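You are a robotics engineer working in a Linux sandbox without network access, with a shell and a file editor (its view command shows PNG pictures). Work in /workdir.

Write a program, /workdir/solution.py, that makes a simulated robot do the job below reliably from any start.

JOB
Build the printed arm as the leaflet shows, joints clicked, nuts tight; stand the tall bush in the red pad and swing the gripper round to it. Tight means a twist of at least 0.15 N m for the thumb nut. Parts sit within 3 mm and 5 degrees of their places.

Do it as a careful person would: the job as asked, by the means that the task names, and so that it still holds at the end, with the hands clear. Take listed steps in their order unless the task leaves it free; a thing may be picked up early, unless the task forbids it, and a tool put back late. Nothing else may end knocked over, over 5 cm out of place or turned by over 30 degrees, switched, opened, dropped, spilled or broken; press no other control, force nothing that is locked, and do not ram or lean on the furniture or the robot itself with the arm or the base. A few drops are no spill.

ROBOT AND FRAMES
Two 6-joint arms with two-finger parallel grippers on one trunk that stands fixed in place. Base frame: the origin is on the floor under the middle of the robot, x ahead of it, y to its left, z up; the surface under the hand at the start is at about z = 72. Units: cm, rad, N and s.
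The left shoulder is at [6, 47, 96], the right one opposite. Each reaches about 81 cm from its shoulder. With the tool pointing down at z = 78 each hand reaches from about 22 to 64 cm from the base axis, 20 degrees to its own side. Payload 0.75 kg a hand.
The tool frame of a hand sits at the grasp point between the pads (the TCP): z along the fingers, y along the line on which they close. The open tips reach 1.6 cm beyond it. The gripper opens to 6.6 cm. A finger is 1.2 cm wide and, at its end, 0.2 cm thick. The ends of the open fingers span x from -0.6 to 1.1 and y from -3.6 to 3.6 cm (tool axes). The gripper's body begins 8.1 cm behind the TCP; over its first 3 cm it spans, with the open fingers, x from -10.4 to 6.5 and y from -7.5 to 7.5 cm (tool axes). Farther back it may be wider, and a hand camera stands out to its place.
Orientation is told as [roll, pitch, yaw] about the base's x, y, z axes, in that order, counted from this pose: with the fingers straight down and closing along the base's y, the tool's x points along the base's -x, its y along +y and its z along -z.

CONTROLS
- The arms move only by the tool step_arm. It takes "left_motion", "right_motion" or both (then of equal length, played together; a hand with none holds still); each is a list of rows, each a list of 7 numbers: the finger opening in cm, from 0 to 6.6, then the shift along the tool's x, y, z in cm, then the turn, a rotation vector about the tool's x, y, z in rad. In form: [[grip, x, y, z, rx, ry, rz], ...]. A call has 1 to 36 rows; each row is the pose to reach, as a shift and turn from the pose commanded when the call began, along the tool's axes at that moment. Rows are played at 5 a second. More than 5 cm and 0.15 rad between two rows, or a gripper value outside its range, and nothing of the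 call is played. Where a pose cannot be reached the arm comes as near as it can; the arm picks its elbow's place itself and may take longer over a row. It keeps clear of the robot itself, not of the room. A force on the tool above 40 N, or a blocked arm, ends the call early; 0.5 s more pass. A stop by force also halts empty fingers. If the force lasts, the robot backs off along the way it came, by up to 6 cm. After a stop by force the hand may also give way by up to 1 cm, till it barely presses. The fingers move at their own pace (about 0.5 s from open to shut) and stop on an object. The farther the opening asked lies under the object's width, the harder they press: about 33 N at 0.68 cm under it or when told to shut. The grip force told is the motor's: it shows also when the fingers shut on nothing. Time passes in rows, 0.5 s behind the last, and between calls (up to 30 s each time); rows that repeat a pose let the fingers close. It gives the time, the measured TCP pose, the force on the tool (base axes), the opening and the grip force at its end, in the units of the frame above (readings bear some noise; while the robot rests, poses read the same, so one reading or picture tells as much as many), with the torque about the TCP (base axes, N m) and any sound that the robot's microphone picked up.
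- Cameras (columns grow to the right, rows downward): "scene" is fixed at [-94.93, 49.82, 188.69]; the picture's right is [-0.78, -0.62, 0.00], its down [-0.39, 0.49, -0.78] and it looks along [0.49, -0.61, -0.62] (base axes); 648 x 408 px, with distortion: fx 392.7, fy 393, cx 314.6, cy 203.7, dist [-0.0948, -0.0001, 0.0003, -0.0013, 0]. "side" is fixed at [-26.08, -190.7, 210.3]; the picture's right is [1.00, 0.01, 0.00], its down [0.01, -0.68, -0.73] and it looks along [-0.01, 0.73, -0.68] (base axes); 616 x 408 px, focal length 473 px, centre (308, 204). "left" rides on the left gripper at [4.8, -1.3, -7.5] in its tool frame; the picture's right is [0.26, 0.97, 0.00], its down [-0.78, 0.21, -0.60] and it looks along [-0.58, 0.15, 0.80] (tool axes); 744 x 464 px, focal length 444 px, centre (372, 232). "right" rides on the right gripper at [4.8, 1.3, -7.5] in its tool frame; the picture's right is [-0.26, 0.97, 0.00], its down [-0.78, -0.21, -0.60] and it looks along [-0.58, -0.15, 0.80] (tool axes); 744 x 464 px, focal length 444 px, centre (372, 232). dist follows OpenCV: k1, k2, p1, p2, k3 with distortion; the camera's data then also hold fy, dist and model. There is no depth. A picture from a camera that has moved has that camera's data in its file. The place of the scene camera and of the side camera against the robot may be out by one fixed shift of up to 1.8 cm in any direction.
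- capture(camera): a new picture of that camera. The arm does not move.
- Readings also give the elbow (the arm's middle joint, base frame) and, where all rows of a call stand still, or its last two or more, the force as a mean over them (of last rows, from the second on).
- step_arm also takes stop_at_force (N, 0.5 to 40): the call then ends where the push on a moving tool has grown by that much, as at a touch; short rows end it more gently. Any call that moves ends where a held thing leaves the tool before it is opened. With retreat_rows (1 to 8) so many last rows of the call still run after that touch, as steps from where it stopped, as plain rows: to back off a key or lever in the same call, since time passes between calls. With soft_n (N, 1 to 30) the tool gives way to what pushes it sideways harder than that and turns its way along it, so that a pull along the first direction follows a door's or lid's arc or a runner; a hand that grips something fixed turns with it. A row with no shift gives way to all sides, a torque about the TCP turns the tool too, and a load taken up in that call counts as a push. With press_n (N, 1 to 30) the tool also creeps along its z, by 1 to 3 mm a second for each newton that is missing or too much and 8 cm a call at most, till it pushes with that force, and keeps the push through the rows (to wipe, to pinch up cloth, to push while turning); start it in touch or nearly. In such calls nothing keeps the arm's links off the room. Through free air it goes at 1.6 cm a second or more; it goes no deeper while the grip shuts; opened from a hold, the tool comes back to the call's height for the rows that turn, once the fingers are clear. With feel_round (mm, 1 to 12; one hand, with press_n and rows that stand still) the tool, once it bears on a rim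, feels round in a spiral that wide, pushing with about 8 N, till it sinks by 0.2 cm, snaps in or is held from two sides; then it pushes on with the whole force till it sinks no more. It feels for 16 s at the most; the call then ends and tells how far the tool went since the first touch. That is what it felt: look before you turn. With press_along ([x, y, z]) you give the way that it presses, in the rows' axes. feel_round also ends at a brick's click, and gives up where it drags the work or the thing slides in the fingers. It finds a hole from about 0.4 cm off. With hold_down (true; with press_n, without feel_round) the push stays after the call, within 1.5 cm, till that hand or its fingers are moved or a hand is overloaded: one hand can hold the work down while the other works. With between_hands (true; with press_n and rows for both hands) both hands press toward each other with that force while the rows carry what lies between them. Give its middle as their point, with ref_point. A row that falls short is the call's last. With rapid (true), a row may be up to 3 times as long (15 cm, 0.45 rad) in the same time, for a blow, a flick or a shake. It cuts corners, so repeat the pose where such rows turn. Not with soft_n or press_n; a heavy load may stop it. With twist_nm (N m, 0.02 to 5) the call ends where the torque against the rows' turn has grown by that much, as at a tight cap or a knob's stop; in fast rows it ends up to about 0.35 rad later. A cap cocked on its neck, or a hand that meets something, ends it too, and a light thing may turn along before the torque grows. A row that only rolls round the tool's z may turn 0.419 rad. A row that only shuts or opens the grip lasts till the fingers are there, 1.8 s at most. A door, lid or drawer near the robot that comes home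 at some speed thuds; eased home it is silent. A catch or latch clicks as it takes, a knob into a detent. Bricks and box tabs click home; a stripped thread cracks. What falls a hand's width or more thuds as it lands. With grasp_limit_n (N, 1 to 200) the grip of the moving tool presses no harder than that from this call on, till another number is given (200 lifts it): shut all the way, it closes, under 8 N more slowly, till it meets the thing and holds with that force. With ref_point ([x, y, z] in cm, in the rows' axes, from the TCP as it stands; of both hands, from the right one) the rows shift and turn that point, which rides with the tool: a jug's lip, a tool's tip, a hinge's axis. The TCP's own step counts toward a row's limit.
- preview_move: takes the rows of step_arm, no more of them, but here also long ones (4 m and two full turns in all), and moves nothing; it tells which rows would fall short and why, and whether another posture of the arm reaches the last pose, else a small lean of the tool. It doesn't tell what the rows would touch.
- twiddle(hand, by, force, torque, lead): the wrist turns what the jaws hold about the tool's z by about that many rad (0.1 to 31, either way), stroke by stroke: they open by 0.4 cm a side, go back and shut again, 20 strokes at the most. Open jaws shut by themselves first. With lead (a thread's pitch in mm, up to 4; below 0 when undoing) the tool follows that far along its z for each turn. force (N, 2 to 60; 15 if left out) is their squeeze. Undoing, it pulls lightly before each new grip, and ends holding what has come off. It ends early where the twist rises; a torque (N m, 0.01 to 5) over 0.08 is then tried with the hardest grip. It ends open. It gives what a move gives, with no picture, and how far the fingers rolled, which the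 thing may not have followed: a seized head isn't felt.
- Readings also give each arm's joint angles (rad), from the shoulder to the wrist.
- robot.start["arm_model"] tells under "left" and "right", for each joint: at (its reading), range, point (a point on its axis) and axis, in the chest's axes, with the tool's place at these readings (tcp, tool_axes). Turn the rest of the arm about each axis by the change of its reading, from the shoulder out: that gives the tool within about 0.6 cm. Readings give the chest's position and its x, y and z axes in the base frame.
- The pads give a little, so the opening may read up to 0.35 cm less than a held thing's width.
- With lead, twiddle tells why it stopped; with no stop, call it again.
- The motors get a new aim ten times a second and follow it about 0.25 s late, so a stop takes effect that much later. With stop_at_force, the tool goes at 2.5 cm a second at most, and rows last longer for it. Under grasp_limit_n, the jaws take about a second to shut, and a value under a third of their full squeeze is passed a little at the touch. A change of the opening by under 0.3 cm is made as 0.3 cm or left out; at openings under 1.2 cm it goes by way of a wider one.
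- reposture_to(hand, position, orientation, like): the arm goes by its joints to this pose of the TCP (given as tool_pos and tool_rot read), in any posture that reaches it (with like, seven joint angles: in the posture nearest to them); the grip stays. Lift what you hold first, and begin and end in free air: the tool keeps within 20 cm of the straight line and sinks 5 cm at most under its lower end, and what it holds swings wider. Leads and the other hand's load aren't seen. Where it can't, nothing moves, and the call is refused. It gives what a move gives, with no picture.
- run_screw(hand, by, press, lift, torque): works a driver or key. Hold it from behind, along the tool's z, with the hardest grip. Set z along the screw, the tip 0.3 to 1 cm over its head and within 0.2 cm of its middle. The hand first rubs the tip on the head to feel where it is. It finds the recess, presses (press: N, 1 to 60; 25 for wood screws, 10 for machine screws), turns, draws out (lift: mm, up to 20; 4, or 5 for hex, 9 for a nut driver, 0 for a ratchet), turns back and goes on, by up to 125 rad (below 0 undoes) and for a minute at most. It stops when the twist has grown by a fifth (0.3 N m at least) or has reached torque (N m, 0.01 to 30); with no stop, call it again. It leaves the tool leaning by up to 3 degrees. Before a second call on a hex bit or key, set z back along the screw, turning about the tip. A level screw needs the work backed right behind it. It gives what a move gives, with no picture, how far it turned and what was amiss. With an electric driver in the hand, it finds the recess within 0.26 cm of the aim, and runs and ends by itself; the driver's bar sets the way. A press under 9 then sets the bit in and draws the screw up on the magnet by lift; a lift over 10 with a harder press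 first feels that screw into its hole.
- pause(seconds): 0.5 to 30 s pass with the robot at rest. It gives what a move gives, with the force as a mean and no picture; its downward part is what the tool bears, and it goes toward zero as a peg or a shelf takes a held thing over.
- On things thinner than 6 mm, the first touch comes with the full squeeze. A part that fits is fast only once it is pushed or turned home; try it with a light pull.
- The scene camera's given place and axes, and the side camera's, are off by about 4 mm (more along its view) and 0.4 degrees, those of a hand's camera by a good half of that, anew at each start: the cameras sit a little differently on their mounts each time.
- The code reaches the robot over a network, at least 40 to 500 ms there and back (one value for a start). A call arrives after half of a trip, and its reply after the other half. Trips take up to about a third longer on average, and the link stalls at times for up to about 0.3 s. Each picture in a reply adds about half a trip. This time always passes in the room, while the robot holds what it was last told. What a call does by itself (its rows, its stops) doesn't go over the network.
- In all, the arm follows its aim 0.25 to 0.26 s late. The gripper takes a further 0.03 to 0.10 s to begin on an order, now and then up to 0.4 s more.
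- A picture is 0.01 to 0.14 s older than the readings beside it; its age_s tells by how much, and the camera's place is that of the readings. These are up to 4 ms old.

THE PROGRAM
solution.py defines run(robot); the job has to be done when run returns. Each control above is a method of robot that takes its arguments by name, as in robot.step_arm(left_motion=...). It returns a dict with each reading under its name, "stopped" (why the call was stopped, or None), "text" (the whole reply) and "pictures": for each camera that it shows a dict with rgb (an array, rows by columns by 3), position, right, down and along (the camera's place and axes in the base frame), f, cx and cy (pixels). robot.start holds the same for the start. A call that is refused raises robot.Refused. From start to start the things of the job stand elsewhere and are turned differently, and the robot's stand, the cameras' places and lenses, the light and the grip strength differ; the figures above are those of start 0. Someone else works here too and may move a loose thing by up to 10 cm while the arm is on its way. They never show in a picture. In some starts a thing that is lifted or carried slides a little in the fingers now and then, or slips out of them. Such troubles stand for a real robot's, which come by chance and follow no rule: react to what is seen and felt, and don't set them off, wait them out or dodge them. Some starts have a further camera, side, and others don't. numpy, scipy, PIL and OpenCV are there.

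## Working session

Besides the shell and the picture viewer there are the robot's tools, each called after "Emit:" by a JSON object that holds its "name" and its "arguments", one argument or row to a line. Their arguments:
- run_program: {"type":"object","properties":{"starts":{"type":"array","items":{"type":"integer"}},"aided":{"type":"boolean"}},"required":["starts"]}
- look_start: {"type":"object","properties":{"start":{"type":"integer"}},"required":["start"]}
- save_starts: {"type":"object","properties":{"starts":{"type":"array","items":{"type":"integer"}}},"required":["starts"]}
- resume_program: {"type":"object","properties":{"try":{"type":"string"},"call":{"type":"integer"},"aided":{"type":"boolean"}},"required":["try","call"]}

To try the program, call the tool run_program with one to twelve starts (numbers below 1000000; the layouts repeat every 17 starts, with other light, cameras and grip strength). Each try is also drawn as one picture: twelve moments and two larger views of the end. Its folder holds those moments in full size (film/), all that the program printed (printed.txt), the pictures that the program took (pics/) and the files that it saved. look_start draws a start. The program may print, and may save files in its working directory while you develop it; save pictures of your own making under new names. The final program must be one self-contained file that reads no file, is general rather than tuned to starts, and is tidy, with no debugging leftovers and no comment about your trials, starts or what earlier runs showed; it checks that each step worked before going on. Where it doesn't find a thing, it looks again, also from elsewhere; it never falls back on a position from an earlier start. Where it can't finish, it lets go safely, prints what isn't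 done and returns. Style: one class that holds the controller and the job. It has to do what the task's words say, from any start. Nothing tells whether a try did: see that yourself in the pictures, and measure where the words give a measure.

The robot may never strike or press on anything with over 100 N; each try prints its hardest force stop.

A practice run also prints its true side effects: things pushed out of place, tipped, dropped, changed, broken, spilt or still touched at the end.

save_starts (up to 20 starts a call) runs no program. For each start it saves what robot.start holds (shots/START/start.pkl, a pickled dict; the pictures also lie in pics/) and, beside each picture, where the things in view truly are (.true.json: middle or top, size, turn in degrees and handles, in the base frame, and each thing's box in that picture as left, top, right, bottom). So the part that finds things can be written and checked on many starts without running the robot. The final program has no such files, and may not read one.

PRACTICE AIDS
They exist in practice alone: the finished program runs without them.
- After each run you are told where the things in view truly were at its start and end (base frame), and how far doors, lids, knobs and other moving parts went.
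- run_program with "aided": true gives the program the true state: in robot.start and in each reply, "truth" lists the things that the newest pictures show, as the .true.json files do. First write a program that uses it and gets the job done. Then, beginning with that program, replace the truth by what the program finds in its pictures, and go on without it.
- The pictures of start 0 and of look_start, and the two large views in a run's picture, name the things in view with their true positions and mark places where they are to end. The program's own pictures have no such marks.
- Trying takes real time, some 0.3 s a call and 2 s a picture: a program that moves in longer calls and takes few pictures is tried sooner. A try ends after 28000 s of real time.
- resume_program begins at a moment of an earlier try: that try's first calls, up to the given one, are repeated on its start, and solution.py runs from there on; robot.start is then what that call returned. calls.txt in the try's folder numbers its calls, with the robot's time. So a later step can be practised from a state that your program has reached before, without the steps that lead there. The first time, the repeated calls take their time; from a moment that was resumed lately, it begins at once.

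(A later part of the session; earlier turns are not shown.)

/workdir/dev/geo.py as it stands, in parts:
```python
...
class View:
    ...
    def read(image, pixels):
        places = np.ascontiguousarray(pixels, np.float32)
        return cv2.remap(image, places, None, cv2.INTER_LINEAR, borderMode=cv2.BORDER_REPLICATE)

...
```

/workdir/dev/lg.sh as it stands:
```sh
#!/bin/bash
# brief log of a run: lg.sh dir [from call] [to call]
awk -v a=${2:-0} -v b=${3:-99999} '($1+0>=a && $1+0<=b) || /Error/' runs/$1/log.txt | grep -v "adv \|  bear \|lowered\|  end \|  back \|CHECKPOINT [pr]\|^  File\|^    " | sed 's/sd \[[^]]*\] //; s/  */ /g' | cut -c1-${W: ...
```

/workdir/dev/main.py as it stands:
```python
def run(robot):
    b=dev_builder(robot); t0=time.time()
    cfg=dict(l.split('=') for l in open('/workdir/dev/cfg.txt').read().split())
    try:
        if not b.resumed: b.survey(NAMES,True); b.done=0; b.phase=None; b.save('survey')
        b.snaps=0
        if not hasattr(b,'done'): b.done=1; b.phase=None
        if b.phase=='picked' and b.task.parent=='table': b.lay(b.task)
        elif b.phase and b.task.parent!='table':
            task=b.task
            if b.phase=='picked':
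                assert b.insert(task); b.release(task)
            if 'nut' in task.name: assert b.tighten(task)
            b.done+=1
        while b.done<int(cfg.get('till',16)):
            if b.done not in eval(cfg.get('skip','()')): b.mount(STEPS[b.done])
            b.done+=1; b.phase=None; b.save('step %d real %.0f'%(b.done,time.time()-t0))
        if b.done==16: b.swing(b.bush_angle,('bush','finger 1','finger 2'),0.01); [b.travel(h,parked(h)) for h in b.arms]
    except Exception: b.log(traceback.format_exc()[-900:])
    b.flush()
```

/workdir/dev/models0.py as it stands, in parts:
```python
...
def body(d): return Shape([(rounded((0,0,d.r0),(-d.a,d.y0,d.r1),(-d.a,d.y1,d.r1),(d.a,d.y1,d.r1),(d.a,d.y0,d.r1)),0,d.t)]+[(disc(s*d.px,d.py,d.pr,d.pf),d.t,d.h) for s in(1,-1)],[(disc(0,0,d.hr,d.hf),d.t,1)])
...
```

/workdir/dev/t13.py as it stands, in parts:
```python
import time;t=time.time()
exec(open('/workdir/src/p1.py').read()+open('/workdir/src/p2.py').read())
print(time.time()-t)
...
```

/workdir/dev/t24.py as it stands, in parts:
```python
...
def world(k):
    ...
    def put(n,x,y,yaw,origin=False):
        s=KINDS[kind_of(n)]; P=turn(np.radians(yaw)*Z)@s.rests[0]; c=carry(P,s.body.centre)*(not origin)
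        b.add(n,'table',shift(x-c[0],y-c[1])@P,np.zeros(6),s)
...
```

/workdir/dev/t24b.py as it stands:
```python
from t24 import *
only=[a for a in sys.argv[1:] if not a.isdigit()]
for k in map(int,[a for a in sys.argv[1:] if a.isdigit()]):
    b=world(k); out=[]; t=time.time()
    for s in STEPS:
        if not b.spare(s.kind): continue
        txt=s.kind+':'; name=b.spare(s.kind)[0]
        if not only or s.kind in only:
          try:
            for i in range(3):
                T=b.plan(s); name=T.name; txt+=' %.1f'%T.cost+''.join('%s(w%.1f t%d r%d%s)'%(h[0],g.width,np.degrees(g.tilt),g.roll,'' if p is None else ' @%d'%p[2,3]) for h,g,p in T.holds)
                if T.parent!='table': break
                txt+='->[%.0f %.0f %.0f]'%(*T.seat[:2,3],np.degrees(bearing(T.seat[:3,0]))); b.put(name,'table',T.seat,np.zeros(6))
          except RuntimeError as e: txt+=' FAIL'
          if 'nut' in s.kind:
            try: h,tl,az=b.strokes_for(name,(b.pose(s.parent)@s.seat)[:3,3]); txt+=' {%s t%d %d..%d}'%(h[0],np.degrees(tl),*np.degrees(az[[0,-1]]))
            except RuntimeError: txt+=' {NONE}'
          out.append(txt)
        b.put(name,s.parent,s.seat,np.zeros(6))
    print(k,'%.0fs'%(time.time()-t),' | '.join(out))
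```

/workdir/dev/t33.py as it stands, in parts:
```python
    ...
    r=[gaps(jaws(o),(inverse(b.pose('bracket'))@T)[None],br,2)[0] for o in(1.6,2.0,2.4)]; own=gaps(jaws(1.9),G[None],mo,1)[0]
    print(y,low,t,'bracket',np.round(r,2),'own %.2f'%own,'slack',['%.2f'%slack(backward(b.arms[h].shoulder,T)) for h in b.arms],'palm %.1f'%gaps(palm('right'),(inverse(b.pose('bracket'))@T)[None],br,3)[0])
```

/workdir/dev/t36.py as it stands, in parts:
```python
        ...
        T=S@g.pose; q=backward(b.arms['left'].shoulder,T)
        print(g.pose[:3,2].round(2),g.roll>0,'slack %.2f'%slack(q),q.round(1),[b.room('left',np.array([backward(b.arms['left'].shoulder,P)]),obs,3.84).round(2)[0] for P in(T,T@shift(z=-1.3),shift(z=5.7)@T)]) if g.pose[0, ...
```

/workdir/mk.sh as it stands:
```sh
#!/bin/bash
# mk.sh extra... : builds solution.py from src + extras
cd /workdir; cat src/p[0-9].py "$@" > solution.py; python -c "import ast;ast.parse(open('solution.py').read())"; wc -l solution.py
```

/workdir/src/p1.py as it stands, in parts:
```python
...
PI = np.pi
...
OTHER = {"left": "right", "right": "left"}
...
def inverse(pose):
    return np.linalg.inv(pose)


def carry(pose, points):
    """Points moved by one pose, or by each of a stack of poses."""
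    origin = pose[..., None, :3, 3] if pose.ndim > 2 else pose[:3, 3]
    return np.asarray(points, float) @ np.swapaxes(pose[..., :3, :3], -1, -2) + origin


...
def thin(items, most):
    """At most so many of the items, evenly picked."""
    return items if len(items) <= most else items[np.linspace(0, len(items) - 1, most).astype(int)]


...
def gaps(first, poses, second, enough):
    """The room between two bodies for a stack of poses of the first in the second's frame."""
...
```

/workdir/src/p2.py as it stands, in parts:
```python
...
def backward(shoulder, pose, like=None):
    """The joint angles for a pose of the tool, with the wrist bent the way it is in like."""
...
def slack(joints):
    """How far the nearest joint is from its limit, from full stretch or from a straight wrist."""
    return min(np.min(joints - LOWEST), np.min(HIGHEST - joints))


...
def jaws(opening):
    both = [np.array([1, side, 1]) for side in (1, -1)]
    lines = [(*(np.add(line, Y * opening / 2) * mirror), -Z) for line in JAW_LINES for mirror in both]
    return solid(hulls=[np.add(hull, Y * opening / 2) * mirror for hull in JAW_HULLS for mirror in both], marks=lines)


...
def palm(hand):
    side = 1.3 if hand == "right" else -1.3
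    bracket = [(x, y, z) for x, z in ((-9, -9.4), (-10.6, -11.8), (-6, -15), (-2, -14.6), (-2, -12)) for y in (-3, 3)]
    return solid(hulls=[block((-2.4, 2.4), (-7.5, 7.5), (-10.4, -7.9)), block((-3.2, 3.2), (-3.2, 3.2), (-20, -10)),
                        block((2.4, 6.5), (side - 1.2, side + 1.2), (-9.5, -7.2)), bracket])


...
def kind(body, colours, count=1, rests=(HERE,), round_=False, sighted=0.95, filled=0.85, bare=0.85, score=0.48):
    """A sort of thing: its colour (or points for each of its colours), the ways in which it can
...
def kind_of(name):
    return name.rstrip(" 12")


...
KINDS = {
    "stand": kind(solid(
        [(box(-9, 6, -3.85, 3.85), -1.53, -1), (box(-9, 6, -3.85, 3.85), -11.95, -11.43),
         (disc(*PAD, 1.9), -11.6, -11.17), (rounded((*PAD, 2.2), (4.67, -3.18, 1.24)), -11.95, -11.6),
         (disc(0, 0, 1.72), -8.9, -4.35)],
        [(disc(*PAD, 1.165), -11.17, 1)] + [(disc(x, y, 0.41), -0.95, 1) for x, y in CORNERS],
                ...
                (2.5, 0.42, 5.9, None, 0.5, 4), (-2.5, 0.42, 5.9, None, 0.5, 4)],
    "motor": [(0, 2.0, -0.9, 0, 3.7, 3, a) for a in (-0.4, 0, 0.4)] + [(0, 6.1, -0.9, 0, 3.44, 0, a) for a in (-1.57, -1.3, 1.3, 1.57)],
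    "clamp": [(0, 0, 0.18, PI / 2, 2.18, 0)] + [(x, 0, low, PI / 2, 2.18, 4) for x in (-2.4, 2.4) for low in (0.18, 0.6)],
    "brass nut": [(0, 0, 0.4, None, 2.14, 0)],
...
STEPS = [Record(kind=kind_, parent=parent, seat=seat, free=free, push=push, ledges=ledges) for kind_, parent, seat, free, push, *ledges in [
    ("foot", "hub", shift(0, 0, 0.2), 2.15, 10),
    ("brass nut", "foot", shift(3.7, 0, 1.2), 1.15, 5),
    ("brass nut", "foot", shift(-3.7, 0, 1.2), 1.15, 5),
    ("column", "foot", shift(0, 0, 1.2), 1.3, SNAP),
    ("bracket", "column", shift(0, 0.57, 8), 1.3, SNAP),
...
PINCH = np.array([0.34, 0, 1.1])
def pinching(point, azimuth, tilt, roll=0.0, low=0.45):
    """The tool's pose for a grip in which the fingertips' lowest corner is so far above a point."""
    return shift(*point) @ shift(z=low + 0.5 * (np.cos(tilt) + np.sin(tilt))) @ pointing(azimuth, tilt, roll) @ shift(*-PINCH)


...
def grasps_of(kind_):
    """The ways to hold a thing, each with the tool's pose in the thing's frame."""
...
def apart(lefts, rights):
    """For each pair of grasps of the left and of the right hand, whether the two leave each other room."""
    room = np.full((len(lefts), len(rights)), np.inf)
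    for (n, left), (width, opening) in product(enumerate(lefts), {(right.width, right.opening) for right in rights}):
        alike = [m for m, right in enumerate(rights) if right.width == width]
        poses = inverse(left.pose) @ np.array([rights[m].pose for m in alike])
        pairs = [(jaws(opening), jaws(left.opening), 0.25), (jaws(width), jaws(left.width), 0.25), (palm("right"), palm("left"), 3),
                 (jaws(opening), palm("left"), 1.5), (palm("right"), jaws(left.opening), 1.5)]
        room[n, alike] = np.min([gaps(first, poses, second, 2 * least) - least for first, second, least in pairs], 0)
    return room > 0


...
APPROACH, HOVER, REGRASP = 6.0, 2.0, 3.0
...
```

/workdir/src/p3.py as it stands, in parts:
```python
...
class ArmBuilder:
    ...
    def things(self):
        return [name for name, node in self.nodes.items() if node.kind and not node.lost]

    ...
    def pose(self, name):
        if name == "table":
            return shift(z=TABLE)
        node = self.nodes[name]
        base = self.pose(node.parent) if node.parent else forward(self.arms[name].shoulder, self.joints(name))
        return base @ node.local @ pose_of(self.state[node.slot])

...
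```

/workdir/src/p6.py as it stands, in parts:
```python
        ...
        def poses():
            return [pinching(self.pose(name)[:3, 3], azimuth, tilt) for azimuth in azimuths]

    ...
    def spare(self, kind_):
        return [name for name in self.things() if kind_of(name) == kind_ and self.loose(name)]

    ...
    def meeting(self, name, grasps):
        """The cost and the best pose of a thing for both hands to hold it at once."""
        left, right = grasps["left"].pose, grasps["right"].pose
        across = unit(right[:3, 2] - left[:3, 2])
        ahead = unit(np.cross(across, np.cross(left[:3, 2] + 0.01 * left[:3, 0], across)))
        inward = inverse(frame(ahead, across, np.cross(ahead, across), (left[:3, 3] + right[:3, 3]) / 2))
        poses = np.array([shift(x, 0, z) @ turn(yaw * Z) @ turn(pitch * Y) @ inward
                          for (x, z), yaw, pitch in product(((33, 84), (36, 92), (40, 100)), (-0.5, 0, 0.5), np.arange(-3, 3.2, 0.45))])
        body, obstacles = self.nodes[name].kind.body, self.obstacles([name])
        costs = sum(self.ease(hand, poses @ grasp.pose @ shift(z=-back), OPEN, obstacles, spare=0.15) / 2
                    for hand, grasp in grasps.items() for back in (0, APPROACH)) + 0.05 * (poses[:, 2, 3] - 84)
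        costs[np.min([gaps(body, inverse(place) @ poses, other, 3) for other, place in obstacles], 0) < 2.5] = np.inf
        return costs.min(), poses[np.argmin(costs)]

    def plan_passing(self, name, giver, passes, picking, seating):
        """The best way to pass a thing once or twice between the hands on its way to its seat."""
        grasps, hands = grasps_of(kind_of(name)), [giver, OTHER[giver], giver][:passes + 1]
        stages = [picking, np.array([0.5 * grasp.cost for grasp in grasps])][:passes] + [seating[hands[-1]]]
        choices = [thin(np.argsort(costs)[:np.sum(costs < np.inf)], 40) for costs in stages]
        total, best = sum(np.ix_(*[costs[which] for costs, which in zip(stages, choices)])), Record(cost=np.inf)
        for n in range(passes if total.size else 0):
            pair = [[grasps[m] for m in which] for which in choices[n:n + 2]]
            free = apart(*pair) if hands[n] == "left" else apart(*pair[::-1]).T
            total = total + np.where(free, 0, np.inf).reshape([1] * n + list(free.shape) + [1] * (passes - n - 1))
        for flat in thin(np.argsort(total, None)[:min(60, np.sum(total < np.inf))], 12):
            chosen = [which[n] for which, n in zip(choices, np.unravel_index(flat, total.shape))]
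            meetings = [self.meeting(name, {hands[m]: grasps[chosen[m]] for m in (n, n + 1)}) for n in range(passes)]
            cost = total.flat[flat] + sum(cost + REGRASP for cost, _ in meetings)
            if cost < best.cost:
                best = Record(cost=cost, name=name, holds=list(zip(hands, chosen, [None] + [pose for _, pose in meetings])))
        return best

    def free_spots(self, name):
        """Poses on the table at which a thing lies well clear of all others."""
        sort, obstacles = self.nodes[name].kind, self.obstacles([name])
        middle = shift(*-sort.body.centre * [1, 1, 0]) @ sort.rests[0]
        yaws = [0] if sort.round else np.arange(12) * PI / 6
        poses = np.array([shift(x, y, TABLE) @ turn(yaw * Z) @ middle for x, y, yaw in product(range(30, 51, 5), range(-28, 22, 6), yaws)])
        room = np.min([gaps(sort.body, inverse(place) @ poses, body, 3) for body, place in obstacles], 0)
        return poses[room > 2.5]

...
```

View /workdir/start0/pics/000_left.png

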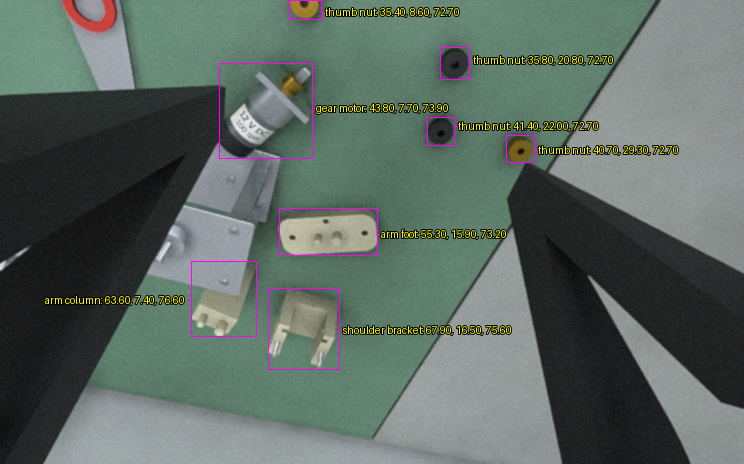

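```bash
cd /workdir/dev; cat > t38.py <<'E'
from t24 import *
b=world(0)
for s in STEPS[:5]: b.put(b.spare(s.kind)[0],s.parent,s.seat,np.zeros(6))
P=b.pose('motor'); body=KINDS['motor'].body
for y in (1.5,2.2,3.3,3.9):
  for t in (20,28,35,42,48,55,62):
    g=pinching((0,y,0),PI/2,np.radians(t),0,-0.9); T=P@g; w=3.7 if y<2.9 else 3.44
    own=gaps(jaws(round(w+0.3,1)),g[None],body,0.5)[0]
    r={}
    for pn,part in (('jaw',jaws(round(w+1.0,1))),('palm',palm('left'))):
        r[pn]=min((round(float(gaps(part,(inverse(b.pose(n))@T)[None],b.nodes[n].kind.body,3)[0]),2),n) for n in b.things() if n!='motor')
    print(y,t,'own %.2f'%own,r,'slack %.2f'%slack(backward(b.arms['left'].shoulder,T)),'table %.1f'%(carry(T,palm('left').corners)[:,2].min()-72))
E
python t38.py
```

```text
1.5 20 own -0.21 {'jaw': (2.24, 'stand'), 'palm': (1.8, 'foot')} slack 0.35 table 7.5
1.5 28 own -0.27 {'jaw': (2.97, 'stand'), 'palm': (3.0, 'black nut 1')} slack 0.15 table 6.3
1.5 35 own -0.29 {'jaw': (3.0, 'black nut 1'), 'palm': (3.0, 'black nut 1')} slack 0.03 table 5.1
1.5 42 own -0.28 {'jaw': (3.0, 'black nut 1'), 'palm': (3.0, 'black nut 1')} slack 0.05 table 3.9
1.5 48 own -0.30 {'jaw': (3.0, 'black nut 1'), 'palm': (3.0, 'black nut 1')} slack 0.17 table 2.9
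1.5 55 own -0.31 {'jaw': (3.0, 'black nut 1'), 'palm': (2.92, 'black nut 1')} slack 0.15 table 1.6
1.5 62 own -0.31 {'jaw': (3.0, 'black nut 1'), 'palm': (2.62, 'black nut 1')} slack 0.03 table 0.3
2.2 20 own 0.18 {'jaw': (1.85, 'stand'), 'palm': (1.14, 'foot')} slack 0.36 table 7.5
2.2 28 own -0.18 {'jaw': (2.4, 'stand'), 'palm': (2.93, 'foot')} slack 0.17 table 6.3
2.2 35 own -0.21 {'jaw': (2.64, 'stand'), 'palm': (3.0, 'black nut 1')} slack 0.04 table 5.1
2.2 42 own -0.22 {'jaw': (2.84, 'stand'), 'palm': (3.0, 'black nut 1')} slack 0.04 table 3.9
2.2 48 own -0.23 {'jaw': (2.89, 'stand'), 'palm': (3.0, 'black nut 1')} slack 0.16 table 2.9
2.2 55 own -0.24 {'jaw': (2.9, 'stand'), 'palm': (3.0, 'black nut 1')} slack 0.16 table 1.6
2.2 62 own -0.25 {'jaw': (2.85, 'stand'), 'palm': (2.74, 'black nut 1')} slack 0.04 table 0.3
3.3 20 own 0.09 {'jaw': (1.29, 'stand'), 'palm': (0.7, 'brass nut 2')} slack 0.33 table 7.4
3.3 28 own 0.09 {'jaw': (1.76, 'stand'), 'palm': (1.85, 'foot')} slack 0.19 table 6.2
3.3 35 own 0.09 {'jaw': (2.04, 'stand'), 'palm': (3.0, 'black nut 1')} slack 0.05 table 5.1
3.3 42 own -0.25 {'jaw': (1.96, 'stand'), 'palm': (3.0, 'black nut 1')} slack 0.03 table 3.9
3.3 48 own -0.27 {'jaw': (2.1, 'stand'), 'palm': (3.0, 'black nut 1')} slack 0.14 table 2.8
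3.3 55 own -0.27 {'jaw': (2.15, 'stand'), 'palm': (3.0, 'black nut 1')} slack 0.19 table 1.6
3.3 62 own -0.29 {'jaw': (2.04, 'stand'), 'palm': (2.93, 'black nut 1')} slack 0.06 table 0.3
3.9 20 own 0.14 {'jaw': (0.8, 'stand'), 'palm': (0.12, 'brass nut 2')} slack 0.32 table 7.4
3.9 28 own 0.11 {'jaw': (1.49, 'stand'), 'palm': (1.78, 'foot')} slack 0.21 table 6.2
3.9 35 own 0.12 {'jaw': (1.52, 'stand'), 'palm': (2.92, 'foot')} slack 0.06 table 5.1
3.9 42 own 0.08 {'jaw': (1.53, 'stand'), 'palm': (3.0, 'black nut 1')} slack 0.03 table 3.9
3.9 48 own -0.20 {'jaw': (1.58, 'stand'), 'palm': (3.0, 'black nut 1')} slack 0.12 table 2.8
3.9 55 own -0.23 {'jaw': (1.63, 'stand'), 'palm': (3.0, 'black nut 1')} slack 0.21 table 1.6
3.9 62 own -0.23 {'jaw': (1.6, 'stand'), 'palm': (3.0, 'black nut 1')} slack 0.07 table 0.3
```

```bash
cd /workdir; python - <<'E'
import re
p=open('src/p2.py').read()
old=p[p.index('    "motor": [(0, 2.0'):p.index('    "clamp": [(0, 0, 0.18')]
new='''    "motor": [(0, 1.9, -0.9, 0, 3.7, 3, n * PI / 4) for n in range(8)] + [(0, y, -0.9, 0, 3.44, 3, a) for y in (3.45, 3.9) for a in (-0.3, 0, 0.3)]
    + [(0, 6.1, -0.9, 0, 3.44, 0, a) for a in (-1.57, -1.3, 1.3, 1.57)],
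'''
p=p.replace(old,new); open('src/p2.py','w').write(p)
p=open('src/p6.py').read()
old=p[p.index('    def plan_passing'):p.index('    def free_spots')]
new='''    def plan_passing(self, name, giver, passes, picking, seating):
        """The best way to pass a thing once or twice between the hands on its way to its seat."""
        grasps, hands = grasps_of(kind_of(name)), [giver, OTHER[giver], giver][:passes + 1]
        stages = [picking, np.array([0.5 * grasp.cost + 0.5 * grasp.tilt for grasp in grasps])][:passes] + [seating[hands[-1]]]
        choices = [np.argsort(costs)[:np.sum(costs < np.inf)] for costs in stages]
        choices[0], choices[-1] = thin(choices[0], 24 // passes), thin(choices[-1], 24 // passes)
        total, best = sum(np.ix_(*[costs[which] for costs, which in zip(stages, choices)])), Record(cost=np.inf)
        for n in range(passes if total.size else 0):
            pair = [[grasps[m] for m in which] for which in choices[n:n + 2]]
            room = apart(*pair) if hands[n] == "left" else apart(*pair[::-1]).T
            crowding = np.where(room > 0, 0.3 / (room + 0.2), np.inf)
            total = total + crowding.reshape([1] * n + list(room.shape) + [1] * (passes - n - 1))
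        meeting = lru_cache(None)(lambda left, right: self.meeting(name, {"left": grasps[left], "right": grasps[right]}))
        for flat in thin(np.argsort(total, None)[:min(200, np.sum(total < np.inf))], 24):
            chosen = [which[n] for which, n in zip(choices, np.unravel_index(flat, total.shape))]
            meetings = [meeting(*chosen[n:n + 2][::1 if hands[n] == "left" else -1]) for n in range(passes)]
            cost = total.flat[flat] + sum(cost + REGRASP for cost, _ in meetings)
            if cost < best.cost:
                best = Record(cost=cost, name=name, holds=list(zip(hands, chosen, [None] + [pose for _, pose in meetings])))
        return best

'''
p=p.replace(old,new)
p=p.replace('''        costs[np.min([gaps(body, inverse(place) @ poses, other, 3)''','''        for grasp in grasps.values():
            lever = np.cross(body.centre - carry(grasp.pose, PINCH), grasp.pose[:3, 1])
            costs += np.abs(poses[:, 2, :3] @ lever)
        costs[np.min([gaps(body, inverse(place) @ poses, other, 3)''')
open('src/p6.py','w').write(p)
p=open('src/p2.py').read()
p=p.replace('''    """For each pair of grasps of the left and of the right hand, whether the two leave each other room."""''','''    """For each pair of grasps of the left and of the right hand, the room that the two have to spare."""''')
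p=p.replace('''gaps(first, poses, second, 2 * least) - least for''','''gaps(first, poses, second, least + 1) - least for''').replace("    return room > 0\n","    return room\n")
open('src/p2.py','w').write(p)
E
cd dev; python t24b.py motor 0 1 2 4 5 6 7 8 10 12 14
```

```text
0 6s motor: 20.6l(w3.4 t35 r3)r(w3.7 t42 r3 @84)l(w3.4 t10 r0 @99)
1 8s motor: 12.2r(w3.4 t28 r0)l(w3.4 t10 r0 @95)
2 11s motor: 11.7r(w3.4 t35 r0)l(w3.4 t10 r0 @96)
4 13s motor: 12.1r(w3.4 t42 r0)l(w3.4 t10 r0 @88)
5 5s motor: 20.6l(w3.4 t35 r3)r(w3.7 t42 r3 @84)l(w3.4 t10 r0 @99)
6 9s motor: 11.7r(w3.4 t20 r0)l(w3.4 t10 r0 @95)
7 11s motor: 12.6r(w3.4 t28 r0)l(w3.4 t0 r0 @95)
8 8s motor: 11.9r(w3.4 t42 r0)l(w3.4 t0 r0 @95)
10 6s motor: 12.9r(w3.4 t42 r0)l(w3.4 t0 r0 @95)
12 8s motor: 11.1r(w3.4 t35 r0)l(w3.4 t10 r0 @96)
14 21s motor: 12.2r(w3.4 t28 r0)l(w3.4 t0 r0 @95)
```

```bash
cd /workdir; echo "till=7 skip=(1,2,7,8)" > dev/cfg.txt; echo 025_start1 235 > dev/resume.txt; ./mk.sh dev/harness.py dev/main.py; tail -3 runs/025_start1/log.txt | cut -c1-200
```

```text
1981 solution.py
    raise RuntimeError(f"no way to hold the {step.kind}")
RuntimeError: no way to hold the motor
```

Emit:
{"name": "resume_program", "arguments": {
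  "try": "025_start1",
  "call": 235,
  "aided": true
}}

```text
start 1: the program ran to its end; ended at 562 s after 146 calls; force stops 0; side effects: none; picture: runs/026_start1/film.png
truly, at the start (base frame, cm): arm foot middle [50.5, 16.0, 73.2], turned -96.0 degrees; gear motor middle [43.7, 5.4, 73.9], turned -103.0 degrees; motor clamp middle [32.8, -5.6, 72.5], turned -63.0 degrees; tall bush middle [28.0, -22.1, 73.8], turned -71.0 degrees; arm column middle [66.6, 9.5, 76.6], turned -87.0 degrees; shoulder bracket middle [65.9, 18.1, 75.6], turned -114.0 degrees; upper arm middle [55.7, -18.0, 73.6], turned -86.0 degrees; forearm middle [49.5, -19.9, 73.2], turned 0.0 degrees; elbow cap middle [39.5, -23.3, 72.7], turned -119.0 degrees; gripper body middle [41.7, -15.7, 73.2], turned -105.0 degrees; gripper finger middle [49.4, -33.1, 72.6], turned -71.0 degrees; gripper finger middle [35.6, -30.0, 72.6], turned -129.0 degrees; thumb nut middle [28.4, 16.1, 72.7], turned -152.0 degrees; thumb nut middle [39.6, 14.9, 72.7], turned 166.0 degrees; thumb nut middle [34.4, 13.7, 72.7], turned 173.0 degrees; thumb nut middle [40.4, 23.7, 72.7], turned 173.0 degrees
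truly, at the end (base frame, cm): arm foot middle [52.5, 0.5, 85.5], turned -74.0 degrees; gear motor middle [53.7, 0.9, 97.0], turned -73.0 degrees; motor clamp middle [53.4, 0.9, 99.4], turned 108.0 degrees; tall bush middle [28.0, -22.1, 73.8], turned -71.0 degrees; arm column middle [52.5, 0.5, 90.0], turned -74.0 degrees; shoulder bracket middle [53.1, 0.7, 97.0], turned -73.0 degrees; upper arm middle [55.7, -18.0, 73.6], turned -86.0 degrees; forearm middle [49.5, -19.9, 73.2], turned 0.0 degrees; elbow cap middle [39.5, -23.3, 72.7], turned -119.0 degrees; gripper body middle [41.7, -15.7, 73.2], turned -105.0 degrees; gripper finger middle [49.4, -33.1, 72.6], turned -71.0 degrees; gripper finger middle [35.6, -30.0, 72.6], turned -129.0 degrees; thumb nut middle [28.4, 16.1, 72.7], turned -152.0 degrees; thumb nut middle [39.6, 14.9, 72.7], turned 166.0 degrees; thumb nut middle [34.4, 13.7, 72.7], turned 173.0 degrees; thumb nut middle [40.4, 23.7, 72.7], turned 173.0 degrees
```

```bash
cd /workdir; d=$(ls runs | tail -1); echo $d; W=220 dev/lg.sh $d | tail -60
```

```text
026_start1
235 0 plan motor to bracket 12.2 right w3.4 t28 r0 left w3.4 t10 r0 [40. -2. 96.] 
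266 389 picked open 3.41 inhand [ 0.4 1.2 1.3 -1.2 -0.2 0.3]
276 415 above [ 0.3 1.4 42.7 -0.1 0.1 -0.4] hub 0.0 [53.8, 0.9, 101.2] y-73.0 t90
279 418 leaning [-3.2 0.1 28.6 -1. 3.6 -0.2] hub -0.1 [53.6, 1.2, 99.8] y-73.0 t89
279 418 slide 0.0 [-3.2 0.1 28.6 -1. 3.6 -0.2] 
281 418 looked [-3.4 0.3 28.8 -1. 3.6 -0.2] hub -0.1 [53.6, 1.2, 99.8] y-73.0 t89
290 429 leaning [ 0.2 0.5 17.6 3.7 0.5 -0.4] hub -0.3 [53.8, 0.8, 98.9] y-74.0 t94
292 434 slide 0.0 [-0.5 -0.1 13.9 4. 0.1 -0.3] 
293 435 slide 0.6 [0.4 0.8 9.1 4.7 0.4 0.1] 
295 435 looked [-0.3 0.7 7.2 4.8 0.5 0.2] hub -0.3 [53.8, 0.9, 97.9] y-73.0 t95
306 449 looked [ 0.3 0.6 0.3 -0.2 1.1 0.6] hub -0.2 [53.8, 0.9, 97.0] y-73.0 t89
311 455 released [ 0. -0.3 1.1 -2.8 2. 0.6] hub -0.1 [53.6, 0.9, 97.0] y-73.0 t87
311 455 CHECKPOINT step 6 real 106
311 455 plan clamp to table 8.1 right w2.2 t10 r0 
324 475 picked open 2.07 inhand [ 0. -0.1 0.8 -0.5 -0.3 0.2]
336 492 looked [ 0.9 -0.7 0.4 -0.2 -0.1 -0.5] hub -0.1 [34.7, -4.0, 72.5] y89.0 t0
340 496 released [ 2.1 -1.9 0. -0.1 -0. -1. ] hub -0.1 [34.7, -3.9, 72.5] y89.0 t0
340 496 plan clamp to bracket 4.5 left w2.2 t48 r0 
355 524 picked open 2.07 inhand [-0.5 0. 0.9 0.3 -0. -0.1]
367 542 above [-0.2 -1.6 26.4 0.1 -1.1 -0.5] hub -0.3 [53.6, 0.9, 102.0] y106.0 t1
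376 555 looked [-0.3 0.3 0.3 0.2 0. 0.7] hub -0.1 [53.4, 0.8, 99.4] y108.0 t0
381 561 released [-0.1 0.3 0.3 1.1 -1.2 0.6] hub -0.1 [53.4, 0.9, 99.4] y108.0 t2
381 561 CHECKPOINT step 7 real 183
```

```bash
cd /workdir; awk '$1>=236 && $1<=312' runs/026_start1/log.txt | cut -c1-170; ls runs/026_start1/ov | tr '\n' ' '
```

```text
240 350      adv 12.0 [-2.07  2.31 -0.8 ] rest [  3. -17.   8.  -4.  -9.   9.]
241 351      adv 8.3 [-1.13  0.81 -0.52] rest [  4. -21.  15.  -3. -10.   7.]
242 352      adv 5.8 [ 0.09 -0.27  0.01] rest [  3. -22.  17.  -3. -12.   5.]
243 354      adv 3.3 [ 0.6  -1.1   0.16] rest [  1. -22.  18.   0. -12.   7.]
244 355      adv 0.7 [0.16 0.36 0.15] rest [  2. -19.  13.  -4. -10.  11.]
245 356      adv -0.5 [-0.01 -0.14 -0.03] rest [  2. -22.  19.  -6. -13.   9.]
255 377      adv 17.0 [-0.18 -1.04  3.49] rest [-2. -7. -7.  4.  5. -5.]
256 378      adv 13.7 [ 0.08 -0.47  3.19] rest [ -2. -12.  -7.  -1.  -3.   1.]
257 380      adv 11.1 [ 0.45  0.91 -0.09] rest [  0. -11.  -5.   1.  -2.  -5.]
258 381      adv 7.9 [ 0.01  0.17 -0.74] rest [ -0. -10.  -4.   1.  -1.  -8.]
259 382      adv 5.9 [0.16 0.3  0.1 ] rest [  2. -10.  -7.  -1.  -6.  -1.]
260 383      adv 2.5 [ 0.16  0.47 -0.79] rest [  1. -11.  -5.  -3.  -6.   4.]
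261 384      adv -0.6 [-0.06 -0.07 -0.2 ] rest [  0. -11.  -3.   0.  -2.  -1.]
266 389   picked  open 3.41 inhand [ 0.4  1.2  1.3 -1.2 -0.2  0.3]
266 389 CHECKPOINT picked motor
271 411      adv 48.2 [-1.97  1.4  -0.  ] rest [ -1. -14.  -3.  -8.  -3.  -5.]
272 413      adv 46.5 [-0.8   1.62 -0.  ] rest [  1. -13.   0. -10.   1.  -3.]
273 414      adv 47.1 [-1.19  0.94 -0.  ] rest [ 2. -8.  0. -8.  7. -3.]
274 415      adv 44.3 [-1.51  0.72 -0.  ] rest [  2. -10.   3.  -7.  10.  -1.]
276 415   above [ 0.3  1.4 42.7 -0.1  0.1 -0.4] sd [0.2 0.2 0.2 0.2 0.3 0.2] hub 0.0 [53.8, 0.9, 101.2] y-73.0 t90
276 415      adv 42.8 [-1.81  0.98  0.1 ] rest [  2. -10.   3.  -7.  10.  -1.]
277 418      adv 30.2 [ 0.13 -0.15 -0.01] rest [  1. -28.  -0.   0.  -3.  -4.]
279 418   leaning [-3.2  0.1 28.6 -1.   3.6 -0.2] sd [0.2 0.2 0.2 0.2 0.2 0.2] hub -0.1 [53.6, 1.2, 99.8] y-73.0 t89
279 418      adv 28.5 [ 0.17 -1.01 -0.07] rest [  1. -28.  -0.   0.  -3.  -4.]
279 418   slide 0.0 [-3.2  0.1 28.6 -1.   3.6 -0.2] 
281 418   looked [-3.4  0.3 28.8 -1.   3.6 -0.2] sd [0.2 0.2 0.2 0.2 0.4 0.3] hub -0.1 [53.6, 1.2, 99.8] y-73.0 t89
282 421      adv 29.1 [ 0.38 -2.62 -0.03] rest [  1. -28.  -0.   0.  -3.  -4.]
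283 423      adv 33.7 [ 0.11 -0.9  -0.01] rest [  2. -10.  -6.  -6.   3.  -3.]
284 425      adv 31.3 [-1.45 -0.11 -0.1 ] rest [  2. -11.  -0. -11.   8.   3.]
285 426      adv 28.4 [-0.69  0.39 -0.04] rest [  2. -16.   7.  -8.   4.   3.]
286 427      adv 25.9 [-0.28  0.4  -0.01] rest [  2. -15.   7.  -8.   4.  -2.]
287 428      adv 25.6 [-0.43  0.52 -0.02] rest [  2. -12.   9.  -7.   4.  -2.]
288 429      adv 19.4 [0.54 0.79 0.05] rest [  2. -17.   9.  -9.   3.   2.]
290 429   leaning [ 0.2  0.5 17.6  3.7  0.5 -0.4] sd [0.2 0.2 0.2 0.2 0.3 0.2] hub -0.3 [53.8, 0.8, 98.9] y-74.0 t94
290 429      adv 17.6 [1.06 0.54 0.08] rest [  2. -17.   9.  -9.   3.   2.]
291 432      adv 19.3 [-0.05  0.88  0.01] rest [  3. -12.   5. -11.   5.   6.]
292 434      adv 14.0 [2.09 0.12 0.14] rest [  4. -11.  -5.  -8.   2.  -3.]
292 434   slide 0.0 [-0.5 -0.1 13.9  4.   0.1 -0.3] 
293 435   slide 0.6 [0.4 0.8 9.1 4.7 0.4 0.1] 
295 435   looked [-0.3  0.7  7.2  4.8  0.5  0.2] sd [0.2 0.2 0.2 0.2 0.4 0.3] hub -0.3 [53.8, 0.9, 97.9] y-73.0 t95
296 438      adv 8.4 [-1.2   0.46  0.  ] rest [  4. -11.  -5.  -8.   2.  -3.]
297 440      adv 8.2 [-0.38  0.51 -0.  ] rest [  5. -14.   4. -12.   2.   2.]
298 441      adv 5.2 [ 0.27 -0.24  0.  ] rest [  5. -14.   0.  -4.   0.  -3.]
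299 442      adv 3.4 [ 0.59 -0.46  0.  ] rest [  5. -13.  -5.   2.   1.  -1.]
299 442   lowered [-0.6 -0.4  3.4 -0.3  0.6  1.4] 
300 444   bear 2 [0.3 0.1 2.7 0.3 0.7 0.3] F [-16.   7.   4.]
301 445   bear 2 [0.9 0.6 2.6 0.3 0.7 0.3] F [-16.   7.   4.]
302 446   bear 5 [0.9 0.6 2.5 0.  0.6 0.2] F [-8.  3.  9.]
303 448   bear 10 [0.6 0.9 1.4 0.3 0.7 0.2] F [-10.   3.  13.]
304 449   bear 10 [0.6 1.  1.2 0.3 0.7 0.2] F [-10.   4.  15.]
306 449   looked [ 0.3  0.6  0.3 -0.2  1.1  0.6] sd [0.2 0.2 0.3 0.3 0.6 0.3] hub -0.2 [53.8, 0.9, 97.0] y-73.0 t89
311 455   released [ 0.  -0.3  1.1 -2.8  2.   0.6] sd [0.2 0.2 0.3 0.3 0.8 0.2] hub -0.1 [53.6, 0.9, 97.0] y-73.0 t87
311 455 CHECKPOINT released motor
311 455 CHECKPOINT step 6 real 106
311 455   plan clamp to table 8.1 right w2.2 t10 r0   
0238.jpg 0240.jpg 0248.jpg 0251.jpg 0253.jpg 0255.jpg 0265.jpg 0266.jpg 0269.jpg 0271.jpg 0275.jpg 0276.jpg 0278.jpg 0279.jpg 0280.jpg 0281.jpg 0289.jpg 0290.jpg 0294.jpg 0295.jpg 0305.jpg 0306.jpg 0310.jpg 0311.jpg 0313.jpg 0315.jpg 0324.jpg 0326.jpg 0336.jpg 0340.jpg 0344.jpg 0346.jpg 0355.jpg 0357.jpg 0359.jpg 0366.jpg 0367.jpg 0375.jpg 0376.jpg 0380.jpg 0381.jpg 
```

```bash
cd /workdir; echo "till=16" > dev/cfg.txt; : > dev/resume.txt; ./mk.sh dev/harness.py dev/main.py
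```

```text
1981 solution.py
```

Emit:
{"name": "run_program", "arguments": {
  "starts": [0,1,7,12],
  "aided": true
}}

```text
start 0: the program ran to its end; ended at 3043 s after 1660 calls; force stops 0; side effects: none; picture: runs/027_start0/film.png
truly, at the start (base frame, cm): arm foot middle [55.3, 15.9, 73.2], turned -66.0 degrees; gear motor middle [43.8, 7.7, 73.9], turned -120.0 degrees; motor clamp middle [31.3, -3.5, 72.5], turned -93.0 degrees; tall bush middle [29.1, -19.5, 73.8], turned -100.0 degrees; arm column middle [63.6, 7.4, 76.6], turned -106.0 degrees; shoulder bracket middle [67.9, 16.5, 75.6], turned -92.0 degrees; upper arm middle [55.1, -27.5, 73.6], turned -90.0 degrees; forearm middle [48.8, -25.5, 73.2], turned -12.0 degrees; elbow cap middle [32.5, -13.1, 72.7], turned -96.0 degrees; gripper body middle [38.9, -21.4, 73.2], turned -101.0 degrees; gripper finger middle [37.1, -28.5, 72.6], turned -93.0 degrees; gripper finger middle [37.1, -32.9, 72.6], turned -78.0 degrees; thumb nut middle [40.7, 29.3, 72.7], turned 143.0 degrees; thumb nut middle [35.4, 8.6, 72.7], turned -177.0 degrees; thumb nut middle [41.4, 22.0, 72.7], turned -163.0 degrees; thumb nut middle [35.8, 20.8, 72.7], turned -177.0 degrees
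truly, at the end (base frame, cm): arm foot middle [52.5, 0.5, 85.4], turned -75.0 degrees; gear motor middle [75.4, 5.4, 76.7], turned -83.0 degrees; motor clamp middle [67.4, 4.0, 72.5], turned -82.0 degrees; tall bush middle [29.1, -19.5, 73.8], turned -100.0 degrees; arm column middle [82.7, 6.5, 74.1], turned -81.0 degrees; shoulder bracket middle [76.0, 5.4, 76.0], turned -81.0 degrees; upper arm middle [55.1, -27.5, 73.6], turned -90.0 degrees; forearm middle [48.8, -25.5, 73.2], turned -12.0 degrees; elbow cap middle [32.5, -13.1, 72.7], turned -96.0 degrees; gripper body middle [38.9, -21.4, 73.2], turned -101.0 degrees; gripper finger middle [37.1, -28.5, 72.6], turned -93.0 degrees; gripper finger middle [37.1, -32.9, 72.6], turned -78.0 degrees; thumb nut middle [3.3, 16.5, 5.3], turned -43.0 degrees; thumb nut middle [35.8, 20.8, 72.7], turned -177.0 degrees; waist hub middle [52.5, 0.5, 83.7], turned to -0.2 degrees (shut 0.0, open -75.0); arm leaflet middle [76.4, -29.2, 85.3], turned -79.0 degrees
truly, parts that move: waist hub turns from 0 (shut) to -75 (open) degrees: -0.2 at the start, -0.2 to -0.2 on the way, -0.2 at the end

start 1: the program ran to its end; ended at 828 s after 351 calls; force stops 1, the hardest at 40 N; side effects: none; picture: runs/027_start1/film.png
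truly, at the start (base frame, cm): arm foot middle [50.5, 16.0, 73.2], turned -96.0 degrees; gear motor middle [43.7, 5.4, 73.9], turned -103.0 degrees; motor clamp middle [32.8, -5.6, 72.5], turned -63.0 degrees; tall bush middle [28.0, -22.1, 73.8], turned -71.0 degrees; arm column middle [66.6, 9.5, 76.6], turned -87.0 degrees; shoulder bracket middle [65.9, 18.1, 75.6], turned -114.0 degrees; upper arm middle [55.7, -18.0, 73.6], turned -86.0 degrees; forearm middle [49.5, -19.9, 73.2], turned 0.0 degrees; elbow cap middle [39.5, -23.3, 72.7], turned -119.0 degrees; gripper body middle [41.7, -15.7, 73.2], turned -105.0 degrees; gripper finger middle [49.4, -33.1, 72.6], turned -71.0 degrees; gripper finger middle [35.6, -30.0, 72.6], turned -129.0 degrees; thumb nut middle [28.4, 16.1, 72.7], turned -152.0 degrees; thumb nut middle [39.6, 14.9, 72.7], turned 166.0 degrees; thumb nut middle [34.4, 13.7, 72.7], turned 173.0 degrees; thumb nut middle [40.4, 23.7, 72.7], turned 173.0 degrees
truly, at the end (base frame, cm): arm foot middle [52.5, 0.5, 85.4], turned -76.0 degrees; gear motor middle [43.7, 5.4, 73.9], turned -103.0 degrees; motor clamp middle [32.8, -5.6, 72.5], turned -63.0 degrees; tall bush middle [28.0, -22.1, 73.8], turned -71.0 degrees; arm column middle [66.6, 9.5, 76.6], turned -87.0 degrees; shoulder bracket middle [65.9, 18.1, 75.6], turned -114.0 degrees; upper arm middle [55.7, -18.0, 73.6], turned -86.0 degrees; forearm middle [49.5, -19.9, 73.2], turned 0.0 degrees; elbow cap middle [39.5, -23.3, 72.7], turned -119.0 degrees; gripper body middle [41.7, -15.7, 73.2], turned -105.0 degrees; gripper finger middle [49.4, -33.1, 72.6], turned -71.0 degrees; gripper finger middle [35.6, -30.0, 72.6], turned -129.0 degrees; thumb nut middle [53.4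, -3.1, 86.6], turned -154.0 degrees; thumb nut middle [39.6, 14.9, 72.7], turned 166.0 degrees; thumb nut middle [34.4, 13.7, 72.7], turned 173.0 degrees; thumb nut middle [40.4, 23.7, 72.7], turned 173.0 degrees

start 7: the program ran to its end; ended at 1630 s after 915 calls; force stops 1, the hardest at 40 N; side effects: arm nut3 is still touched; picture: runs/027_start7/film.png
truly, at the start (base frame, cm): arm foot middle [51.2, 11.6, 73.2], turned -99.0 degrees; gear motor middle [37.8, 9.5, 73.9], turned -87.0 degrees; motor clamp middle [39.3, -8.1, 72.5], turned -82.0 degrees; tall bush middle [49.7, -9.8, 73.8], turned -76.0 degrees; arm column middle [61.2, 19.2, 76.6], turned -87.0 degrees; shoulder bracket middle [71.1, 14.3, 75.6], turned -122.0 degrees; upper arm middle [60.5, -16.9, 73.6], turned -93.0 degrees; forearm middle [54.0, -28.1, 73.2], turned 4.0 degrees; elbow cap middle [52.0, -14.9, 72.7], turned -83.0 degrees; gripper body middle [45.1, -18.9, 73.2], turned -98.0 degrees; gripper finger middle [41.2, -27.0, 72.6], turned -79.0 degrees; gripper finger middle [45.6, -35.3, 72.6], turned -71.0 degrees; thumb nut middle [34.6, 21.0, 72.7], turned 164.0 degrees; thumb nut middle [37.6, 15.3, 72.7], turned 157.0 degrees; thumb nut middle [48.1, 22.5, 72.7], turned -159.0 degrees; thumb nut middle [42.5, 23.9, 72.7], turned 178.0 degrees
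truly, at the end (base frame, cm): arm foot middle [57.5, 0.5, 85.4], turned -75.0 degrees; gear motor middle [58.6, 0.7, 97.0], turned -75.0 degrees; motor clamp middle [58.5, 0.7, 99.4], turned -75.0 degrees; tall bush middle [49.7, -9.8, 73.8], turned -76.0 degrees; arm column middle [57.5, 0.5, 90.0], turned -76.0 degrees; shoulder bracket middle [58.0, 0.6, 97.0], turned -75.0 degrees; upper arm middle [60.5, -16.9, 73.6], turned -93.0 degrees; forearm middle [54.0, -28.1, 73.2], turned 4.0 degrees; gripper body middle [45.1, -18.9, 73.2], turned -98.0 degrees; gripper finger middle [41.2, -27.0, 72.6], turned -79.0 degrees; gripper finger middle [45.6, -35.3, 72.6], turned -71.0 degrees; thumb nut middle [58.5, -3.1, 86.1], turned -177.0 degrees; thumb nut middle [48.1, 22.5, 72.7], turned -159.0 degrees; thumb nut middle [59.4, -1.6, 103.1], turned -113.0 degrees; waist hub middle [57.5, 0.5, 83.7], turned to -0.0 degrees (shut 0.0, open -75.0); arm leaflet middle [87.1, -17.0, 85.3], turned -89.0 degrees
truly, parts that move: waist hub turns from 0 (shut) to -75 (open) degrees: -0 at the start, -2.6 to -0 on the way, -0 at the end

start 12: the program ran to its end; ended at 1264 s after 805 calls; force stops 1, the hardest at 40 N; side effects: arm bracket is still touched; picture: runs/027_start12/film.png
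truly, at the start (base frame, cm): arm foot middle [45.9, 12.0, 73.2], turned -96.0 degrees; gear motor middle [43.7, 1.2, 73.9], turned -72.0 degrees; motor clamp middle [30.0, -4.6, 72.5], turned -85.0 degrees; tall bush middle [28.1, -15.2, 73.8], turned -85.0 degrees; arm column middle [66.2, 12.1, 76.6], turned -91.0 degrees; shoulder bracket middle [59.0, 25.7, 75.6], turned -88.0 degrees; upper arm middle [55.2, -26.8, 73.6], turned -89.0 degrees; forearm middle [49.1, -24.5, 73.2], turned -8.0 degrees; elbow cap middle [41.6, -10.1, 72.7], turned -117.0 degrees; gripper body middle [39.4, -18.0, 73.2], turned -93.0 degrees; gripper finger middle [40.1, -27.8, 72.6], turned -78.0 degrees; gripper finger middle [33.5, -34.1, 72.6], turned -65.0 degrees; thumb nut middle [33.2, 13.5, 72.7], turned -148.0 degrees; thumb nut middle [29.7, 6.8, 72.7], turned -179.0 degrees; thumb nut middle [40.5, 20.3, 72.7], turned -161.0 degrees; thumb nut middle [38.2, 8.4, 72.7], turned -165.0 degrees
truly, at the end (base frame, cm): arm foot middle [52.5, 0.4, 85.4], turned -75.0 degrees; gear motor middle [54.5, 1.2, 97.1], turned -75.0 degrees; motor clamp middle [54.5, 1.2, 99.4], turned -75.0 degrees; tall bush middle [28.1, -15.2, 73.8], turned -85.0 degrees; arm column middle [52.8, 0.6, 90.2], turned -75.0 degrees; shoulder bracket middle [53.9, 1.0, 97.1], turned -75.0 degrees; upper arm middle [55.2, -26.8, 73.6], turned -89.0 degrees; forearm middle [49.2, -24.5, 73.2], turned -8.0 degrees; elbow cap middle [41.5, -10.0, 72.7], turned -117.0 degrees; gripper body middle [39.4, -18.0, 73.2], turned -93.0 degrees; gripper finger middle [40.1, -27.8, 72.6], turned -78.0 degrees; gripper finger middle [33.5, -34.1, 72.6], turned -65.0 degrees; thumb nut middle [51.5,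 4.1, 86.1], turned -136.0 degrees; thumb nut middle [43.9, -17.4, 72.7], turned 177.0 degrees; thumb nut middle [38.2, 8.4, 72.7], turned -165.0 degrees; waist hub middle [52.5, 0.5, 83.7], turned to 0.0 degrees (shut 0.0, open -75.0)
truly, parts that move: waist hub turns from 0 (shut) to -75 (open) degrees: 0 at the start, 0 to 0 on the way, 0 at the end
```

```bash
cd /workdir; for d in $(ls runs | grep ^027); do echo == $d; grep "CHECKPOINT step\|SETBACK\|Error" runs/$d/log.txt | cut -c1-100 | tr '\n' ';'; echo; done
```

```text
== 027_start0
121 240 CHECKPOINT step 1 real 196;315 648 CHECKPOINT step 2 real 495;508 1038 CHECKPOINT step 3 real 788;585 1166 CHECKPOINT step 4 real 867;644 1272 CHECKPOINT step 5 real 941;746 1481 CHECKPOINT step 6 real 1090;790 1566 CHECKPOINT step 7 real 1150;    raise RuntimeError(f"the {step.kind} isn't tight");RuntimeError: the black nut isn't tight;
== 027_start1
65 112 CHECKPOINT step 1 real 109;
== 027_start12
69 114 CHECKPOINT step 1 real 116;280 456 CHECKPOINT step 2 real 387;452 764 CHECKPOINT step 3 real 628;525 862 CHECKPOINT step 4 real 696;572 928 CHECKPOINT step 5 real 751;652 1037 CHECKPOINT step 6 real 848;725 1141 CHECKPOINT step 7 real 914;
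== 027_start7
73 149 CHECKPOINT step 1 real 146;315 584 CHECKPOINT step 2 real 487;508 969 CHECKPOINT step 3 real 794;554 1043 CHECKPOINT step 4 real 845;627 1166 CHECKPOINT step 5 real 929;711 1308 CHECKPOINT step 6 real 1045;784 1438 CHECKPOINT step 7 real 1147;    raise RuntimeError(f"the {step.kind} doesn't go on");RuntimeError: the black nut doesn't go on;
```

```bash
cd /workdir; awk '$1>=790 && $1<=900' runs/027_start0/log.txt | grep -v "adv " | cut -c1-190 | head -70
```

```text
790 1566   released [ 0.4  0.6  0.3  1.7 -0.8  0. ] sd [0.2 0.1 0.2 0.5 0.3 0.2] hub 0.3 [53.4, 0.8, 99.4] y-75.0 t3
790 1566 CHECKPOINT released clamp
790 1566 CHECKPOINT step 7 real 1150
790 1566   plan black nut 2 to bracket 2.9 left w2.1 t48 r0   
803 1589   picked  open 2.08 inhand [ 0.1  0.5  0.8  0.5 -0.3  0.2]
803 1589 CHECKPOINT picked black nut 2
815 1615   above [ 0.1 -0.3 13.6  1.5 -0.2 -0.4] sd [0.2 0.3 0.2 0.5 0.4 1.1] hub 0.1 [54.1, -1.7, 101.9] y-119.0 t1
823 1628   lowered [ 0.1 -0.7  6.5  1.3 -0.1 -0.4] 
824 1631   bear 2 [-0.1 -1.   6.5 -0.6  0.1  0.2] F [ 14. -13.  10.]
825 1632   bear 5 [-0.1 -0.9  6.5 -0.8  0.1 -0.1] F [ 15. -13.  13.]
827 1632   looked [-0.3  0.9  5.8  0.6 -0.9 -0.4] sd [0.2 0.3 0.2 0.5 0.5 1.2] hub 0.2 [54.0, -1.7, 101.2] y-119.0 t0
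829 1638    ! step_arm heard: pop ['heard']
831 1638   above [ 2.5  3.6 16.   0.3  0.4  0.3] sd [0.4 0.6 0.5 0.5 0.4 1.2] hub 0.1 [54.1, -1.3, 102.2] y-119.0 t2
835 1647   lowered [-0.3 -1.1 17.3 -0.2 -0.5 -0.1] 
836 1649   bear 2 [-1.5  0.7 10.9  0.6 -0.5 -0.6] F [ 13. -11.   4.]
837 1651   bear 2 [-1.   0.6  5.1  0.4 -0.7 -0.7] F [ 9. -8.  2.]
838 1652   bear 2 [-0.8 -0.6  4.8 -0.2 -0.7 -0.6] F [ 14. -12.   7.]
839 1654   bear 5 [-1.  -0.5  4.6 -0.3 -0.7 -0.7] F [-1.  1.  6.]
841 1654   looked [-1.1  0.3  3.5 -1.5 -0.5 -0.5] sd [0.6 0.9 0.7 0.6 0.5 1.3] hub 0.1 [54.0, -1.7, 100.9] y-120.0 t2
846 1664   released [-1.9 -0.9  4.1 -1.7 -1.1 -1.1] sd [0.8 1.  1.3 1.3 1.3 1.8] hub 0.0 [52.9, -1.4, 100.3] y-80.0 t83
846 1664 CHECKPOINT released black nut 2
846 1664   strokes right 54 [90.96 -5.04] [0.  0.  4.1 0.  0.  0. ] 
857 1692    ! step_arm heard: thud ['heard']
858 1694    ! step_arm heard: thud, thud ['heard']
860 1698   back [-6.   2.2  2.1] firm 0 [ 0.  -0.   4.1 -0.   0.   0. ] [54.5, 1.1, 99.5] y-75.0 t8
871 1717   back [-1.4 -2.8  6.2] firm 0 [ 0.  -0.   4.1 -0.   0.   0. ] [54.1, 1.5, 99.5] y-75.0 t7
886 1742   back [-2.4 -2.9  0.3] firm 0 [ 0.  -0.   4.1 -0.  -0.  -0. ] [54.1, 1.5, 99.5] y-75.0 t7
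900 1766   back [ 1.3 -4.2  3.3] firm 0 [ 0.  -0.   4.1  0.   0.  -0. ] [54.0, 1.6, 99.5] y-75.0 t4
```

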